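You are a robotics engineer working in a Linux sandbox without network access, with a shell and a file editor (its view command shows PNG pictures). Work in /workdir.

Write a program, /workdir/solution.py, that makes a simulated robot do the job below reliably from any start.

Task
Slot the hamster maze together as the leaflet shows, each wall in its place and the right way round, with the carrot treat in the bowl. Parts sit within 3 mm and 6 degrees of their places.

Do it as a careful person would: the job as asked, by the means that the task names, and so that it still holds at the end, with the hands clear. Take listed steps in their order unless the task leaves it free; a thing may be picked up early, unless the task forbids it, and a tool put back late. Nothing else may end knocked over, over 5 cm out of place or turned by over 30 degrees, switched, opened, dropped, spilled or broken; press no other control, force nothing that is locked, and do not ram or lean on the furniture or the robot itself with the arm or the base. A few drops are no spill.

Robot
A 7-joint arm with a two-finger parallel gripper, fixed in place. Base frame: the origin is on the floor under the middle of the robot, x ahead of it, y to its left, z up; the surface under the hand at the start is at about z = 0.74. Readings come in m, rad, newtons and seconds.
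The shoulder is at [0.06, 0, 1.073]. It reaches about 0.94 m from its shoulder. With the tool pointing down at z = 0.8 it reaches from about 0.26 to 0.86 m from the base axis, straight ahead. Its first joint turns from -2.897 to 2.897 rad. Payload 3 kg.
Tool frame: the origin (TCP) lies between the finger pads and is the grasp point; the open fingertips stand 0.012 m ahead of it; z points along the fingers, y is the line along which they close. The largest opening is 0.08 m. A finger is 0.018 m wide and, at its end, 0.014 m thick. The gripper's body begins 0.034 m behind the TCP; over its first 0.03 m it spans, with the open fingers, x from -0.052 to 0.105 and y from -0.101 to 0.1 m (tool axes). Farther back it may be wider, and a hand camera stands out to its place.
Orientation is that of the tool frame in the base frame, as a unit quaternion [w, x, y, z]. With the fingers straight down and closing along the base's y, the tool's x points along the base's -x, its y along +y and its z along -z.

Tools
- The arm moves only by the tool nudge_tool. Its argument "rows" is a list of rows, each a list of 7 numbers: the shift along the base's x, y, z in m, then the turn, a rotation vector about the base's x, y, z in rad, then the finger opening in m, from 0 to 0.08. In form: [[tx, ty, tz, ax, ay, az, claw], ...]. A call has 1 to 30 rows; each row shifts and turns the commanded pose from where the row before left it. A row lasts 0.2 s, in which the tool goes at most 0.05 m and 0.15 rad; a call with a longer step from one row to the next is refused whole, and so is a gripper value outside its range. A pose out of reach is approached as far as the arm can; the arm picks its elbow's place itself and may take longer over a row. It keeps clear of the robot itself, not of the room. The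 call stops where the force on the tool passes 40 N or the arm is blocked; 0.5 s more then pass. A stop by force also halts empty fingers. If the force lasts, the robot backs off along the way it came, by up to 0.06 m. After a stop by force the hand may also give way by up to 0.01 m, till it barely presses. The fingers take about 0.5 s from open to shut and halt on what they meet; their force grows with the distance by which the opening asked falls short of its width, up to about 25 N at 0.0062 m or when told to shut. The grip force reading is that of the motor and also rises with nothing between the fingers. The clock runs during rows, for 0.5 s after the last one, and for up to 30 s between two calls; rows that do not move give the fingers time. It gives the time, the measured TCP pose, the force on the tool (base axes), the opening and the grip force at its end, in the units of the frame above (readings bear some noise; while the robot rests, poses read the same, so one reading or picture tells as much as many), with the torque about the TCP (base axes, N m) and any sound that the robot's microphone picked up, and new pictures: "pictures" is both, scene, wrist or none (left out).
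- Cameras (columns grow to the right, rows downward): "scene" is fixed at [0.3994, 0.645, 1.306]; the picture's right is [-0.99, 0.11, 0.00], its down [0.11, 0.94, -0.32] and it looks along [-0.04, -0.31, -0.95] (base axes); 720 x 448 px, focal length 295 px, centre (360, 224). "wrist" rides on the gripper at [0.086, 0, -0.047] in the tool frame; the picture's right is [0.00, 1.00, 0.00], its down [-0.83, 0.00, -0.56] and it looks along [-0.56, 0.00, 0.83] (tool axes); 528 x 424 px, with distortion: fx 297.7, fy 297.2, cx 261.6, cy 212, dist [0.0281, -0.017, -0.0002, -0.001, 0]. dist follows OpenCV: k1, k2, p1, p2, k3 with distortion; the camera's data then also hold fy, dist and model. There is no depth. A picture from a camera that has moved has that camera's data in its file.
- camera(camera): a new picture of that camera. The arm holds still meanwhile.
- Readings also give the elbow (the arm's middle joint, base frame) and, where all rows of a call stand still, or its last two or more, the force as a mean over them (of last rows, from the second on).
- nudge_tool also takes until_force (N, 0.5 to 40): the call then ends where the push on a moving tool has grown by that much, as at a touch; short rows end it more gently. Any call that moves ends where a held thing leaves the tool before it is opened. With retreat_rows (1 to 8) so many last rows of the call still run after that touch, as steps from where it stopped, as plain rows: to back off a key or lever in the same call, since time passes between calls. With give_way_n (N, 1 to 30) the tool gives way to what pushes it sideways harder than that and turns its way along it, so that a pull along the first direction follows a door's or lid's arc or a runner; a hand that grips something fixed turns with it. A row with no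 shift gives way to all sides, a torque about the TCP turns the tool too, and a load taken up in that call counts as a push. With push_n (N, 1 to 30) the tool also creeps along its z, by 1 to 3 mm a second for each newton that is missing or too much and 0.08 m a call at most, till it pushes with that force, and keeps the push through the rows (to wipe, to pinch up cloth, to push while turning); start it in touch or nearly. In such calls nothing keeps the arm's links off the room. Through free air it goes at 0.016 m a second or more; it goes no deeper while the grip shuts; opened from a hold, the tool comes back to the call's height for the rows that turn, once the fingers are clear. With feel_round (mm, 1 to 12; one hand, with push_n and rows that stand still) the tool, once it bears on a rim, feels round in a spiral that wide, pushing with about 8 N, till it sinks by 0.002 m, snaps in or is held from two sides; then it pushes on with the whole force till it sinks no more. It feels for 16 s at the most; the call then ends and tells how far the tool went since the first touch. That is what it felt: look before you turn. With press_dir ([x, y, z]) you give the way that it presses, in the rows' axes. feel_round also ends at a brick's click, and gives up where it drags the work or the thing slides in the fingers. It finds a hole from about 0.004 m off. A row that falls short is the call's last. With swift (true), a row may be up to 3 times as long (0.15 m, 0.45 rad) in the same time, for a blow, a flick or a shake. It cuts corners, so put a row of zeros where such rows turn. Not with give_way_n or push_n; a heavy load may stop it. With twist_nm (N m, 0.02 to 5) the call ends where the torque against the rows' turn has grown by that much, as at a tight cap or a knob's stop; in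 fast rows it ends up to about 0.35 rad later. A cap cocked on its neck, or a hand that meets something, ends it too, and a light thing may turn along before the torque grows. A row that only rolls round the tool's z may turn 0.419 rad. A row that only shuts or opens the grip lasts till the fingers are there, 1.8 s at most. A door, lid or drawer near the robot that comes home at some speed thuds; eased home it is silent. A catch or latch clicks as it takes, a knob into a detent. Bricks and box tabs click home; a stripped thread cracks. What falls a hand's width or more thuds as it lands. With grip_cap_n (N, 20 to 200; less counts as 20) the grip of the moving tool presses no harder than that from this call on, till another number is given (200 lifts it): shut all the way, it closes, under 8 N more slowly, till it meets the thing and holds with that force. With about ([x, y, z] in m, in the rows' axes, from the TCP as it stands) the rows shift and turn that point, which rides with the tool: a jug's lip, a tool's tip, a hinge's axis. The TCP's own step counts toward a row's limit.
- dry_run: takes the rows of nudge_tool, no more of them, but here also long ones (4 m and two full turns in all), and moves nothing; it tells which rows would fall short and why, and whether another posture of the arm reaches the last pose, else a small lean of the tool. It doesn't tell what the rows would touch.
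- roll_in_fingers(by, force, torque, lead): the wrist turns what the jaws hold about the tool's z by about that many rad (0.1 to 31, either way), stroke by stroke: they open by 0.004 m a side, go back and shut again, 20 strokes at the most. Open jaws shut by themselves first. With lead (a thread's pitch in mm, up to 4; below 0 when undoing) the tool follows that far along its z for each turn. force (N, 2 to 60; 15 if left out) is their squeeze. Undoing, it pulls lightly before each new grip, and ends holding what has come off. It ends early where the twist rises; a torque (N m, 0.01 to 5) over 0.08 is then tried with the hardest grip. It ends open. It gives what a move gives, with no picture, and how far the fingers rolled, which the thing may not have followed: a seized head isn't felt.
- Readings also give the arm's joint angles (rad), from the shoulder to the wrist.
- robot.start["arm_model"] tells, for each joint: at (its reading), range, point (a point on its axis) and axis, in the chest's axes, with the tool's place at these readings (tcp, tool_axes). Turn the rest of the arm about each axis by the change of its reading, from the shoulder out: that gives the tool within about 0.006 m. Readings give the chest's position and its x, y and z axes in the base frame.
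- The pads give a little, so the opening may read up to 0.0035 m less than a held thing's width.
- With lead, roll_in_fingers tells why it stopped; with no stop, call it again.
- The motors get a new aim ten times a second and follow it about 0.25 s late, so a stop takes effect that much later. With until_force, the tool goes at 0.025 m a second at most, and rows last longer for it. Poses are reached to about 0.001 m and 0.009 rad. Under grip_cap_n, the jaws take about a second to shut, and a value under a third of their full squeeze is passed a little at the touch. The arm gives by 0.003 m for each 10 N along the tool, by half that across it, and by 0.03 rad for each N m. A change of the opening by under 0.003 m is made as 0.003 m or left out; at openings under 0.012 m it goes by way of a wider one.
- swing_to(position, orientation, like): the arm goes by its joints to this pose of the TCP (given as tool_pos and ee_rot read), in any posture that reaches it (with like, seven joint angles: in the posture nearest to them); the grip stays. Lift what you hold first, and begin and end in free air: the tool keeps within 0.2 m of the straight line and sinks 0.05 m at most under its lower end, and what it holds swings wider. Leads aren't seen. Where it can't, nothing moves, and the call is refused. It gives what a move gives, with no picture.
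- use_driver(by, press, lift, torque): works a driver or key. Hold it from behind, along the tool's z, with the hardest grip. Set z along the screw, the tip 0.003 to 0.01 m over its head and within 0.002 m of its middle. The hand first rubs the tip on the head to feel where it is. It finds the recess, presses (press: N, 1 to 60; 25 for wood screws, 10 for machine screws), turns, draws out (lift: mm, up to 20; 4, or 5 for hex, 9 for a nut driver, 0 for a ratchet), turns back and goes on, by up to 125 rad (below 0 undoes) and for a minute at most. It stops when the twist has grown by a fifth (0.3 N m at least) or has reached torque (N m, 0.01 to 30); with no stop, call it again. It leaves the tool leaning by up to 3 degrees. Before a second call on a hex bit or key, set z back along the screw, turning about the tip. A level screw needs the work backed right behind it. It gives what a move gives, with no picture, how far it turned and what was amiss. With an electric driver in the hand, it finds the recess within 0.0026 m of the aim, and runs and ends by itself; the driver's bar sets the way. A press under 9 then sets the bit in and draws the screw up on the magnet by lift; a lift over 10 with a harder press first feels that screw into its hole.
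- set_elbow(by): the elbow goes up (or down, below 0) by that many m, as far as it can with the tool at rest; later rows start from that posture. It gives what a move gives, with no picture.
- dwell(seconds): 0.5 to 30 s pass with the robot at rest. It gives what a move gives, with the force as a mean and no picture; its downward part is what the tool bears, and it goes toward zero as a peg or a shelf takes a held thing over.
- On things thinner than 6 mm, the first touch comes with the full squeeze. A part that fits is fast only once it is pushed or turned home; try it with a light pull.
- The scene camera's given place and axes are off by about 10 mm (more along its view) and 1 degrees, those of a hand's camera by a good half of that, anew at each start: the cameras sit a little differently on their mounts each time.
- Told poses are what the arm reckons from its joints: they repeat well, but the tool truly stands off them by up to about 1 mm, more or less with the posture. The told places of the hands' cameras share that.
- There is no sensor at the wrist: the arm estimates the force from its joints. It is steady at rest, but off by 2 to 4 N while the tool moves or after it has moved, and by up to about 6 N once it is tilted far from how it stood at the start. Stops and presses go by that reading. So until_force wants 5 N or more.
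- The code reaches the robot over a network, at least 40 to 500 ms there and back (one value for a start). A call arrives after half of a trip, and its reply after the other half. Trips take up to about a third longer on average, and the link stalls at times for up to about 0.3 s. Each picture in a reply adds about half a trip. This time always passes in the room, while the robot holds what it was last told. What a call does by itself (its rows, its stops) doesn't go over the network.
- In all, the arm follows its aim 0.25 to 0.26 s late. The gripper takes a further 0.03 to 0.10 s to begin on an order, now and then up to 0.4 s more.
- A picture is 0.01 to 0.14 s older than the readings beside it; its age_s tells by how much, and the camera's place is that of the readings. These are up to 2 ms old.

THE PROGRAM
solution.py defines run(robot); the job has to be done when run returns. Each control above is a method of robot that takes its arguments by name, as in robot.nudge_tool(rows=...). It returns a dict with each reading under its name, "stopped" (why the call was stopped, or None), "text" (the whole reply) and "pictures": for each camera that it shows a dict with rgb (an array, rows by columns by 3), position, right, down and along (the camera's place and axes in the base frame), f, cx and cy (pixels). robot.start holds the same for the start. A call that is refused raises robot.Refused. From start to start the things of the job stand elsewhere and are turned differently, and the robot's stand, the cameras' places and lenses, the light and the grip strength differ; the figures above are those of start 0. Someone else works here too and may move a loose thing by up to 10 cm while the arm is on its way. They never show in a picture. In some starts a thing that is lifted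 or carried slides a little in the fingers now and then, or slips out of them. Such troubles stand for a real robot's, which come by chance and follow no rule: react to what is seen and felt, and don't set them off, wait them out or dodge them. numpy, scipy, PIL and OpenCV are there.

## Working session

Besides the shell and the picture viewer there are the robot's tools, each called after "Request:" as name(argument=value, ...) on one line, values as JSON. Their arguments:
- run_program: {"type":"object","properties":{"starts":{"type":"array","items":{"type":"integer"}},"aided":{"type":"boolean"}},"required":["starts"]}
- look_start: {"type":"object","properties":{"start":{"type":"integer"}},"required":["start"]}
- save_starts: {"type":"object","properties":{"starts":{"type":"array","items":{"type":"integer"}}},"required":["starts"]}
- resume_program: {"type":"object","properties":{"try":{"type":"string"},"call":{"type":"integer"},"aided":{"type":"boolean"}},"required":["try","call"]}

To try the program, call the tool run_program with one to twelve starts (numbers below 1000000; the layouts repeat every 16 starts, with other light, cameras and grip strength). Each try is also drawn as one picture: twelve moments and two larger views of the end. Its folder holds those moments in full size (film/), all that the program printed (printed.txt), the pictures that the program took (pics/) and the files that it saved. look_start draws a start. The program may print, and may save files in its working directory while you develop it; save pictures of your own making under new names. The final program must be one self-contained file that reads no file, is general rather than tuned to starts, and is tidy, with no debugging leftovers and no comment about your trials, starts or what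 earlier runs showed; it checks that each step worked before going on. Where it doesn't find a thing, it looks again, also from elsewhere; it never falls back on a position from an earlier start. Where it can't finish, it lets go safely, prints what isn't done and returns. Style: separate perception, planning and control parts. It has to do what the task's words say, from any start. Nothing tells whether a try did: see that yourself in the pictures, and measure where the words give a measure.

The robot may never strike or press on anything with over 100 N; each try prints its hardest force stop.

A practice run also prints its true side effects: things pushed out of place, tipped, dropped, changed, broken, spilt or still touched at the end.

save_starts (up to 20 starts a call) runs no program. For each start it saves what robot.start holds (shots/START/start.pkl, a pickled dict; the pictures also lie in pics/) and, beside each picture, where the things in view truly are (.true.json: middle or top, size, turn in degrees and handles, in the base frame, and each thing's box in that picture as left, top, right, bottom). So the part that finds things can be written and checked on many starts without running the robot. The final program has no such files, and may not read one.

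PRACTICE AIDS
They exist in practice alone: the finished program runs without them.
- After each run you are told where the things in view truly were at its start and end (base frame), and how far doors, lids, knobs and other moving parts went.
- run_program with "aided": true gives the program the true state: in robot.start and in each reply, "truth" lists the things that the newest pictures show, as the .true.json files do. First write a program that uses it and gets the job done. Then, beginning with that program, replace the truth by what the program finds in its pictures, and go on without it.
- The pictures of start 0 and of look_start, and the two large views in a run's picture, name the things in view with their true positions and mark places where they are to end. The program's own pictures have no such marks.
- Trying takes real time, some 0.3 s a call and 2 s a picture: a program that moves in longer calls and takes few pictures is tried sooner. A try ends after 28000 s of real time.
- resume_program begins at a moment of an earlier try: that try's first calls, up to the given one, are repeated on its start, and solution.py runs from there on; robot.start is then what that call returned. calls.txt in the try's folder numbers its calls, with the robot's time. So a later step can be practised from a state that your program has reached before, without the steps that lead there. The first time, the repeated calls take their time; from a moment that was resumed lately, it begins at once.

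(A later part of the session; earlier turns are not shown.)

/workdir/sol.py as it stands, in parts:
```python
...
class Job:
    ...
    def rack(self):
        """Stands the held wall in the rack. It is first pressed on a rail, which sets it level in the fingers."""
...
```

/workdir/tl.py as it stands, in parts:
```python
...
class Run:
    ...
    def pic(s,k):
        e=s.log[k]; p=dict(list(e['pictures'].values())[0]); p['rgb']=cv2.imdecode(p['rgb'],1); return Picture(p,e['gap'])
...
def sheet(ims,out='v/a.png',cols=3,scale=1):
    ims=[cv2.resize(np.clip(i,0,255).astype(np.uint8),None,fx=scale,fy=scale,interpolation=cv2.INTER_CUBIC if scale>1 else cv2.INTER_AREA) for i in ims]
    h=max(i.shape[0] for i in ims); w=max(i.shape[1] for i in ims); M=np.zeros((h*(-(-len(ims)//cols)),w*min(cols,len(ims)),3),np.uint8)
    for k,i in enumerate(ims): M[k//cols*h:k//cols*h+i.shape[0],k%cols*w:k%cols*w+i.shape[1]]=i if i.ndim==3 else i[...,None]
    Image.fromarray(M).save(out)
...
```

```bash
cd /workdir && cat dev.py dev_look.py mkres.py tl.py
```

```text
# ---- development log (not part of the final program)
import pickle as _pickle, time as _time, base64 as _b64, traceback as _tb
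np.set_printoptions(precision=1, suppress=True, linewidth=190)
_BEFORE = [None]; _LAST = [0]; _STATE = {}; _RESUME = None; _LOG = []; _JOB = [None]; _N = [0]; _TXT = []; _TRUTH = {}; _SUM = []
_print = print
def _log(*a): _TXT.append(' '.join(str(x) for x in a))
def print(*a): _log('>>', *a); _print(f'#{_N[0]}', *a)
def _r(T, ref=None):
    d, r = difference(T, np.eye(4) if ref is None else ref); return f"{d*1000} {r/DEG}"
def _truth(part):
    arm = _JOB[0].arm; reply = arm.robot.last
    c = [t for t in reply.get('truth') or [] if all(w in t['name'] for w in part.name.split()) and 'centre' in t]
    if not c or part.frame is None: return ''
    ref = apply(part.frame, part.middle)
    t = min(c, key=lambda t: np.linalg.norm(apply(inverse(arm.frame), t['centre']) - ref))
    return f"TRUE c{apply(inverse(arm.frame), t['centre'])*1000} yaw {t['yaw']-np.arctan2(arm.frame[1,0],arm.frame[0,0])/DEG:.0f} tilt {t['tilt']} z{(np.array(t['foot_top_z'])-.765)*1000}"
def _p(part, frame=None):
    frame = part.frame if frame is None else frame
    if frame is None: return 'None'
    return f"c{apply(frame, part.middle)*1000} yaw {np.arctan2(frame[1,0],frame[0,0])/DEG:.1f} roll {np.arctan2(frame[2,1],frame[2,2])/DEG:.1f} pitch {-np.arcsin(frame[2,0])/DEG:.1f}"
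class _Robot:
    def __init__(self, robot):
        self._r = robot; self.start = robot.start; self.last = {}; self.Refused = robot.Refused
        if _RESUME: self.start = {**_pickle.loads(_b64.b64decode(_RESUME))['start'], **robot.start}
    def __getattr__(self, name):
        f = getattr(self._r, name)
        def call(**k):
            job = _JOB[0]
            _STATE[_N[0]] = dict(frames=[(p.frame, p.rest, p in job.done) for p in job.parts], held=job.held is not None, floor=job.survey and job.survey.floor, before=_BEFORE[0])
            rep = f(**k); _N[0] += 1
            if name == 'camera':
                self.last = rep
                d = {c: {**p, 'rgb': cv2.imencode('.png', np.asarray(p['rgb'], np.uint8))[1]} for c, p in rep['pictures'].items()}
                _LOG.append(dict(n=_N[0], pictures=d, truth=rep.get('truth'), gap=job.arm.gap, held=job.held and (job.held.part.name, job.held.in_hand), frames=[(p.name, p.frame) for p in job.parts], floor=job.survey and job.survey.floor))
                _LAST[0] = len(_LOG) - 1
            elif name != 'dry_run':
                A = job.arm; T = inverse(A.frame) @ tool_pose(rep)
                extra = [l[:100] for l in rep['text'].split('\n') if 'sound' in l or 'hear' in l or 'reach' in l]
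                _log(f"   #{_N[0]} {name[:5]} t{rep['clock']:.0f} at{T[:3,3]*1000} off{_r(T, A.aim)} F{A.frame[:3,:3].T@rep['contact_force']} gap {rep['finger_gap']*1000:.1f} q3 {rep['joint angles'][2]:.2f}", ('TOUCH' if 'changed by as much' in (rep['stopped'] or '') else (rep['stopped'] or '').replace('stopped in ','')[:45]), *extra)
            return rep
        return call
def _wrap(cls, name, after=None, before=None):
    f = cls[name] if isinstance(cls, dict) else getattr(cls, name)
    def g(self, *a, **k):
        if before: before(self, *a, **k)
        r = f(self, *a, **k)
        if after: after(self, r, *a, **k)
        return r
    if isinstance(cls, dict): cls[name] = g
    else: setattr(cls, name, g)
def _after_measure(self, r, view): _log(f"  pic{len(_LOG)-1} measure {self.share:.2f} {r} slid {_r(self.in_hand, self.gripped)}")
_wrap(HeldRound, 'measure', _after_measure); _wrap(HeldWall, 'measure', _after_measure)
_wrap(Job, 'sight_load', lambda self, r: _log('  sight', _p(self.held.part), _truth(self.held.part)))
def _before_fit(self, part): _log(f'== {part.name} (call {_N[0]})'); _SUM.append(_N[0])
_wrap(Job, 'overview', lambda self, r, wall: _log(f' overview pics {len(_LOG)-2} {len(_LOG)-1}'))
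_wrap(Job, 'fit', before=_before_fit)
_wrap(Job, 'take', before=lambda self, part, hold: _log(f" take {_p(part)} hold {hold[:3,3]*1000} lean {np.arcsin(-hold[2,0])/DEG:.0f}", _truth(part)))
_wrap(Job, 'find', lambda self, r, part: _log(f" found pic{len(_LOG)-1} {_p(part)}", _truth(part)))
_wrap(globals(), 'confirm', lambda part, r, *a: _log(f" confirm pic{len(_LOG)-1} {part.name} {r[1]:.2f} {_p(part, r[0])}", _truth(part)))
for _f in ('locate_bowl', 'locate_carrot', 'locate_post'):
    _wrap(globals(), _f, lambda part, r, *a: _log(f" locate pic{len(_LOG)-1} {r[1]:.2f} {_p(part, r[0])}"))
_wrap(globals(), 'carrot_in_bowl', lambda part, r, *a: _log(f" carrot in bowl pic{len(_LOG)-1} {r}", _truth(part)))
_wrap(Job, 'find_maze_floor', lambda self, r: _log('board', _r(self.survey.board), 'quality', round(self.survey.quality, 2), 'mount', _r(self.survey.mount, MOUNT)))
_wrap(Job, 'read_rack', lambda self, r, shape: _log('rack', [(w.colour, np.round(w.frame[:2, 3] * 1000, 1).tolist(), round(np.arctan2(w.frame[1,0], w.frame[0,0]) / DEG)) for w in self.walls(shape)]))
def _init(self, r, robot):
    _JOB[0] = self
    if _RESUME:
        st = _pickle.loads(_b64.b64decode(_RESUME)); _N[0] = st['call']
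        self.survey = Survey.__new__(Survey); self.survey.__dict__.update(st['survey']); self.set_board(self.survey.board)
        for p, (f, rest, d) in zip(self.parts, st['frames']):
            p.frame, p.rest = f, rest
            if d: self.done.append(p)
        self.prepare = lambda: None
_wrap(Job, '__init__', _init)
_wrap(Survey, 'follow_floor', lambda self, r, views: np.allclose(r, np.eye(4)) or _log(' floor moved', _r(self.floor)))
_wrap(globals(), 'place_in_slot', lambda views, r, *a: _log(f" in slot pic{len(_LOG)-1} {r[1]:.2f} {r[0][:3,3]*1000}"))
_wrap(Job, 'rises', lambda self, r, goal: _log('  rises', r * 1000))
_wrap(Job, 'press_home', lambda self, r, wall: _log(' pressed', _p(wall)))
_wrap(Job, 'rack', before=lambda self: _log(' rack'))
_run = run
def run(robot):
    t0 = _time.time()
    try: _run(_Robot(robot))
    except Exception: print(_tb.format_exc()[-700:])
    finally:
        sv = _JOB[0].survey
        _pickle.dump(dict(start={k: _JOB[0].start[k] for k in ('arm_model', 'chest position')}, log=_LOG, state=_STATE, survey=sv and dict(board=sv.board, mount=sv.mount, edge_bias=sv.edge_bias)), open('log.pkl', 'wb'))
        open('log.txt', 'w').write('\n'.join(_TXT) + '\n')
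        _print('calls', np.diff(_SUM + [_N[0]]).tolist(), 'pics', len(_LOG), 'real', round(_time.time() - t0))
def _look_round(self, wall, near):
    self.overview(wall)
    reply = self.arm.robot.last
    c = [apply(inverse(self.arm.frame), t['centre']) for t in reply.get('truth') or [] if wall.name in t['name']]
    c = [p for p in c if all(np.linalg.norm(apply(o.frame, o.middle) - p) > .01 for o in self.parts if o.frame is not None)] or [near]
    for yaw, lean, swing in ((0, -25, 0), (0, -10, 25), (0, -10, -25), (90, 0, 0), (-90, 0, 0)):
        try:
            self.go_to_look([viewpoint(c[0], .27, yaw * DEG, lean * DEG, swing * DEG)]); self.look(wall)
        except Trouble as t: _log(t)
    _log('looked round, pics', len(_LOG) - 7, len(_LOG) - 1, c[0] * 1000)
    return None
Job.find_wall = _look_round
"""mkres.py TRY CALL [extra.py] [done=n]: dev build that resumes from a logged state."""
import sys,pickle,base64,glob,os
os.system('./build.sh dev')
d=glob.glob(f'runs/{sys.argv[1]}*')[0]; call=int(sys.argv[2]); L=pickle.load(open(d+'/log.pkl','rb'))
st=L['state'][call]
blob=base64.b64encode(pickle.dumps(dict(call=call,survey=L['survey'],frames=st['frames'],start=L['start']))).decode()
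s=open('solution.py').read()+f"\n_RESUME = {blob!r}\n"
if len(sys.argv)>3: s+=open(sys.argv[3]).read()
open('solution.py','w').write(s); print(os.path.basename(d),[int(x[1]) for x in st['frames']])
import pickle,json,glob,time,sys,numpy as np
from sol import *
from PIL import Image
np.set_printoptions(precision=2,suppress=True,linewidth=170)
LAY={0:(-127,-614,-45),1:(-127,-714,-45),2:(-127,-564,-90),3:(-177,-664,-45),4:(-277,-664,-45),5:(-227,-664,-45),6:(-227,-664,-45),7:(-177,-664,-45),8:(-227,-664,-45),9:(-127,-614,-45),10:(-177,-614,-45),11:(-127,-614,-45),12:(-127,-664,-45),13:(-77,-614,-90),14:(-227,-614,-45),15:(-127,-614,-45)}
def trueboard(i):
    x,y,a=LAY[i%16]; return pose((0,0,.765),a*DEG*EZ)@pose((-x*MM,-y*MM,0))
def err(T,ref=np.eye(4)):
    d,r=difference(inverse(ref)@T,np.eye(4)); return np.r_[d*1000,r/DEG]
class Run:
    def __init__(s,name):
        s.dir=glob.glob(f'/workdir/runs/{name}*')[0]; d=pickle.load(open(s.dir+'/log.pkl','rb')); s.log=d['log']
        s.sv=Survey.__new__(Survey); s.sv.floor=np.eye(4); s.sv.__dict__.update(d['survey']); s.start=int(s.dir.split('start')[-1].split('_')[0])
    def pic(s,k):
        e=s.log[k]; p=dict(list(e['pictures'].values())[0]); p['rgb']=cv2.imdecode(p['rgb'],1); return Picture(p,e['gap'])
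    def parts(s,k):
        P=leaflet_parts()
        for p,(n,f) in zip(P,s.log[k]['frames']): p.frame=f
        return P
    def view(s,k,but=None):
        P=s.parts(k); return s.sv.view(s.pic(k),[b for i,p in enumerate(P) if p.frame is not None and i!=but for b in p.boxes(p.frame)])
    def truth(s,k,name):
        return [dict(t,c=apply(inverse(s.sv.board),t['centre'])*1000) for t in s.log[k]['truth'] or [] if name in t['name']]
def sheet(ims,out='v/a.png',cols=3,scale=1):
    ims=[cv2.resize(np.clip(i,0,255).astype(np.uint8),None,fx=scale,fy=scale,interpolation=cv2.INTER_CUBIC if scale>1 else cv2.INTER_AREA) for i in ims]
    h=max(i.shape[0] for i in ims); w=max(i.shape[1] for i in ims); M=np.zeros((h*(-(-len(ims)//cols)),w*min(cols,len(ims)),3),np.uint8)
    for k,i in enumerate(ims): M[k//cols*h:k//cols*h+i.shape[0],k%cols*w:k%cols*w+i.shape[1]]=i if i.ndim==3 else i[...,None]
    Image.fromarray(M).save(out)
def dots(view,pts,im=None,col=(255,0,255),scale=1):
    im=cv2.resize(view.picture.rgb,None,fx=scale,fy=scale,interpolation=cv2.INTER_CUBIC) if im is None else im
    for x,y in (view.picture.project(view.eye,pts)+.5)*scale-.5:
        if 0<=x<im.shape[1]-1 and 0<=y<im.shape[0]-1: im[int(round(y)),int(round(x))]=col
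    return im
```

```bash
cd /workdir && ls runs | tail -30 | tr '\n' ' '; d=$(ls -d runs/013_start28*); grep -n "== red post" -A 22 $d/log.txt | cut -c1-210; for s in 0 22; do d=$(ls -d runs/013_start$s); grep -n "== bowl" -A 22 $d/log.txt | grep -B4 -A3 "slipped" | cut -c1-210; done
```

```text
010_start7 010_start8 011_start10 011_start11 011_start12 011_start14 011_start3 011_start4 011_start5 011_start9 012_start0 012_start11 012_start13 012_start3 012_start4 012_start5 012_start6 012_start7 013_start0 013_start13 013_start17 013_start19 013_start20 013_start22 013_start24 013_start26 013_start28 013_start31 013_start5 013_start7 318:== red post (call 261)
319- take c[-300.  -109.    44.5] yaw 0.0 roll 0.0 pitch -0.0 hold [  0.   0. 102.] lean -0 TRUE c[-300.  -109.3   43.8] yaw 0 tilt 0 z[-16. 105.]
320-   #262 nudge t421 at[-299.8 -108.6  127.5] off[ 0.2  0.4 -0.5] [-0.1 -0.1 -0.3] F[ 0.4  0.1 -0.8] gap 32.0 q3 0.83 
321-   #263 set_e t422 at[-300.1 -108.7  127.8] off[-0.1  0.3 -0.2] [-0.1  0.  -0.2] F[ 0.1 -1.2 -1.3] gap 32.0 q3 0.31  out of reach, approached as far as the arm can: row 1
322-   #265 nudge t423 at[-300.  -109.7  115.4] off[-0.4  0.2 -0.3] [-0.1 -0.1 -0.3] F[-1.3 -1.1  1.4] gap 32.0 q3 0.30 
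323-   #266 nudge t425 at[-300.2 -109.5   85.7] off[-0.6  0.4 -0. ] [-0.1 -0.1 -0.3] F[0.8 2.1 0.5] gap 32.0 q3 0.29 
324-   #267 nudge t426 at[-300.2 -109.5   85.7] off[-0.5  0.4 -0. ] [-0.1 -0.1 -0.3] F[ 0.8  0.4 -0.7] gap 15.7 q3 0.29 
325-   #269 nudge t428 at[-299.9 -109.5  101.1] off[-0.3  0.4  0.4] [-0.1 -0.1 -0.3] F[-2.  -0.7 -2.2] gap 15.7 q3 0.30 
326-   #270 nudge t429 at[-299.8 -109.6  188.7] off[-389.7   -0.7   56.6] [-0.1  0.  29.7] F[-0.1 -0.4 -0.2] gap 0.0 q3 0.35 row 4: the held thing left the tool; the comm
327->> red post: it slipped out of the fingers
328-   #271 nudge t430 at[-299.8 -109.5  188.7] off[-0.1  0.1 -0. ] [0. 0. 0.] F[-0.1 -0.4 -0. ] gap 12.2 q3 0.35 
329-   #272 nudge t431 at[-299.8 -109.5  188.7] off[-0.1  0.1 -0. ] [ 0. -0. -0.] F[-0.1 -0.4 -0.1] gap 12.2 q3 0.35 
330-   #273 nudge t434 at[-219.4 -199.5  202.9] off[ 0.6 -0.3 -0.3] [-0.2  0.1  0.1] F[-0.3 -1.8  0.3] gap 12.2 q3 0.31 
331-   #275 nudge t438 at[-380.   -13.9  100.6] off[-0.4 -0.8  0.1] [ 0.  -0.1  0. ] F[-0.5  1.2 -0.2] gap 12.2 q3 0.31 
332-   #277 nudge t440 at[-329.2   15.2  101.2] off[ 0.  -0.7  0.6] [-0.   0.   0.4] F[ 0.1 -0.1 -0.2] gap 12.2 q3 0.57 
333- locate pic97 0.25 c[-397.5   -0.    -5.2] yaw 0.0 roll 0.1 pitch 88.0
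334-   #279 nudge t451 at[-419.7 -199.8  203.6] off[ 0.3 -0.6  0.4] [-0.2 -0.1  0.1] F[-0.5  1.1 -1.9] gap 12.2 q3 0.63 
335-   #281 nudge t454 at[-253.8  -13.6  106.1] off[-0.3 -0.7  0.2] [0.1 0.1 0.1] F[-0.4  0.8  0.5] gap 12.2 q3 0.38 
336-   #283 nudge t457 at[-203.3   15.2  101.3] off[-0.3 -1.   0.7] [ 0.3 -0.2  0.1] F[ 0.3 -0.1  0.2] gap 12.2 q3 0.61 
337- locate pic100 0.33 c[-269.    -0.2   -4.6] yaw -178.9 roll -179.2 pitch 89.6
338-   #285 nudge t467 at[-220.2   -0.7  203.9] off[-0.2 -1.5  0.7] [-0.1 -0.   0.1] F[-0.8  0.2 -0.2] gap 12.2 q3 0.49 
339-   #287 nudge t470 at[-420.3   -0.5  203.7] off[-0.3 -1.3  0.5] [-0.  -0.1  0.1] F[1.4 0.7 0.1] gap 12.2 q3 0.50 
340-   #289 nudge t474 at[   0.6 -201.   203.9] off[ 0.6 -1.8  0.7] [-0.1 -0.   0.1] F[-1.   0.6 -0. ] gap 12.2 q3 0.29 
30-   #26 nudge t48 at[-171.4 -171.9   10. ] off[ 0.5 -0.1 -0.3] [ 0.   0.  -0.2] F[-0.1 -0.5  1.7] gap 50.0 q3 -0.09 
31-   #27 nudge t50 at[-171.4 -171.9   10.2] off[ 0.5 -0.1 -0.1] [ 0.   0.  -0.1] F[ 0.3 -0.1  2.3] gap 33.1 q3 -0.09 
32-   #29 nudge t51 at[-171.7 -172.    25.2] off[ 0.2 -0.3 -0.1] [ 0.   0.  -0.2] F[-0.8  1.1 -0.5] gap 33.1 q3 -0.11 
33-   #30 nudge t52 at[-103.8 -139.5   59.1] off[-193.8  -90.5    2.7] [-0.3 -0.  11. ] F[-2.8 -0.9  0.4] gap 0.0 q3 -0.18 row 4: the held thing left the tool; the comm
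34->> bowl: it slipped out of the fingers
35-   #31 nudge t53 at[-103.8 -139.6   59. ] off[ 0.  -0.1 -0.1] [ 0.  -0.1  0. ] F[ 0.  -1.3 -0.6] gap 12.1 q3 -0.19 
36-   #32 nudge t55 at[-103.8 -139.8  159.8] off[ 0.1 -0.3 -0.2] [ 0.  -0.1  0. ] F[ 1.1 -1.4  1.5] gap 12.1 q3 -0.21 
37-   #33 nudge t58 at[  -0.  -199.9  203.2] off[-0.  -0.7  0. ] [0.1 0.  0.1] F[ 0.1  2.  -0.8] gap 12.1 q3 -0.21 
29-   #25 nudge t50 at[-247.3 -201.    35.2] off[-0.8  0.3  0.5] [-0.  -0.   0.1] F[-1.1  0.6 -0.7] gap 50.0 q3 0.45 
30-   #26 nudge t52 at[-247.6 -201.4    4.8] off[-1.1 -0.2  0.1] [-0.  -0.   0.1] F[-0.9  0.6 -0.8] gap 50.0 q3 0.50 
31-   #27 nudge t53 at[-247.6 -201.4    4.8] off[-1.1 -0.2  0.1] [-0.  -0.   0.1] F[-0.9  0.6 -0.8] gap 32.7 q3 0.50 
32-   #29 nudge t55 at[-247.3 -201.2   19.5] off[-0.8  0.1 -0.2] [-0.  -0.   0.1] F[-1.3  1.2 -0.4] gap 0.0 q3 0.49 row 3: the held thing left the tool; the comm
33->> bowl: it slipped out of the fingers
34-   #30 nudge t56 at[-247.3 -201.2   19.5] off[0. 0. 0.] [-0.1  0.1  0.1] F[-1.3  1.2 -0.5] gap 12.0 q3 0.49 
35-   #31 nudge t59 at[-247.1 -201.7  159.8] off[ 0.2 -0.5 -0.2] [ 0.  -0.   0.1] F[-1.3  0.6 -1.4] gap 12.0 q3 -0.38 
36-   #32 nudge t62 at[-219.8 -199.1  202.8] off[ 0.2  0.1 -0.4] [-0.1  0.1 -0.1] F[-1.   0.6  0. ] gap 12.0 q3 -0.40 
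```

```bash
cd /workdir && grep -h -B3 "slid in the fingers" runs/012*/log.txt runs/013*/log.txt | cut -c1-200; grep -c "slipped" runs/012*/log.txt
```

```text
   #186 nudge t318 at[186.3  11.8  48. ] off[ 1.3  0.9 -1. ] [ 0.1 -0.1  0.3] F[ 0.4  2.4 -2. ] gap 4.4 q3 0.23 
   #187 nudge t322 at[  0.8   6.7 148. ] off[ 0.8  0.2 -0.8] [-0.1 -0.1  0.3] F[1.2 2.3 0.5] gap 3.9 q3 0.33 
  pic70 measure 0.98 False slid [0. 0. 0.] [0. 0. 0.]
>> white cross wall: it slid in the fingers
--
  sight c[120.3  12.2  43. ] yaw 89.8 roll -0.2 pitch -0.2 TRUE c[119.6  10.   41. ] yaw 0 tilt 0 z[ 6. 78.]
   #245 nudge t409 at[120.  -48.9  50. ] off[ 0.1  0.5 -7.5] [ 0.2 -0.1 -0.3] F[-2.  -1.3  3.2] gap 4.0 q3 0.24 
  pic90 measure 0.98 False slid [-2.1  0.  -0.6] [ 0.  -0.7  0. ]
>> brown cross wall: it slid in the fingers
--
  sight c[119.5  11.6  36.5] yaw 90.0 roll -0.2 pitch -1.2 TRUE c[118.2   8.6  35. ] yaw 0 tilt 0 z[ 0. 72.]
   #285 nudge t474 at[120.1 -44.7 123.3] off[ 1.1 -2.8 -3. ] [-0.4  0.2  0.3] F[-2.1 -1.6 -1.9] gap 4.0 q3 0.21 
  pic105 measure 1.00 False slid [-2.5  0.  -1.3] [ 0.  -1.4  0. ]
>> brown cross wall: it slid in the fingers
--
  sight c[318.7  15.7  37.6] yaw 90.0 roll 0.1 pitch -0.3 TRUE c[317.6  11.5  68.8] yaw 0 tilt 19 z[  4. 136.]
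   #295 nudge t491 at[320.3 -39.2  62.7] off[-1.1 -1.  -3.5] [-0.8 -0.2 -0.2] F[-1.3 -1.9  0.1] gap 4.0 q3 0.15 
  pic109 measure 0.99 False slid [-1.7  0.  -0. ] [ 0.  -0.5  0. ]
>> brown cross wall: it slid in the fingers
--
  sight c[ -0.8 101.3  45.6] yaw 0.3 roll -0.3 pitch 0.3 TRUE c[  3.7 101.   45.5] yaw 0 tilt 0 z[ 5. 87.]
   #214 nudge t282 at[ -2.3 101.   67.1] off[ 0.2  0.5 -0. ] [-0.   0.2  0.1] F[ 0.7 -0.6  0.9] gap 4.0 q3 0.37 
  pic85 measure 0.90 False slid [2.8 0.  0.6] [0.  1.3 0. ]
>> brown long wall: it slid in the fingers
--
   #385 nudge t531 at[119.5 -37.8 125. ] off[-0.1  0.1  0.6] [ 0.2 -0.3  0. ] F[-0.4  0.6  1.3] gap 4.0 q3 0.42 
   #386 nudge t534 at[120.3 -38.7  68.5] off[ 0.7 -0.7  9.7] [-0.1 -0.3  0. ] F[ 0.2 -1.5  0.4] gap 4.0 q3 0.37 TOUCH
  pic146 measure 0.99 False slid [2.2 0.  0.6] [0.  0.8 0. ]
>> brown cross wall: it slid in the fingers
--
   #219 nudge t348 at[230.3  11.3  48.5] off[ 0.3  0.3 -0.5] [-0.3  0.   0. ] F[-0.6  0.5  0.7] gap 4.0 q3 0.24 
   #220 nudge t352 at[-119.3    6.   149.6] off[ 0.7 -0.2 -0.2] [-0.1  0.2  0.4] F[-0.3 -1.3  2.2] gap 4.0 q3 0.44 
  pic78 measure 0.17 False slid [0. 0. 0.] [0. 0. 0.]
>> brown cross wall: it slid in the fingers
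--
   #222 nudge t359 at[228.8  10.   49.1] off[-1.2 -1.   0.1] [ 0.1  0.2 -0.1] F[ 1.7 -0.3 -0.4] gap 3.4 q3 0.47 
   #223 nudge t362 at[118.6   4.3 150.1] off[-1.4 -0.8  0.1] [ 0.   0.3 -0.2] F[-1.3  0.1 -0.1] gap 3.4 q3 0.61 
  pic80 measure 0.22 False slid [0. 0. 0.] [0. 0. 0.]
>> brown cross wall: it slid in the fingers
--
   #248 nudge t397 at[185.2  10.8  49. ] off[0.2 0.  0. ] [-0.3 -0.2 -0.1] F[-0.6  2.1  0.1] gap 4.0 q3 0.40 
   #249 nudge t400 at[120.1   5.2 149.6] off[ 0.1 -0.3 -0. ] [ 0.  -0.2 -0.2] F[-0.5  0.1 -0.5] gap 4.0 q3 0.49 
  pic89 measure 0.24 False slid [0. 0. 0.] [0. 0. 0.]
>> brown cross wall: it slid in the fingers
runs/012_start0/log.txt:0
runs/012_start11/log.txt:0
runs/012_start13/log.txt:0
runs/012_start3/log.txt:0
runs/012_start4/log.txt:0
runs/012_start5/log.txt:0
runs/012_start6/log.txt:0
runs/012_start7/log.txt:0
```

```bash
cd /workdir
cat > t_x.py <<'E'
from tl import *
R=Run('013_start28')
sheet([R.pic(k).rgb for k in (94,95,96,98)],cols=2)
E
python t_x.py
```

```text
(no output)
```

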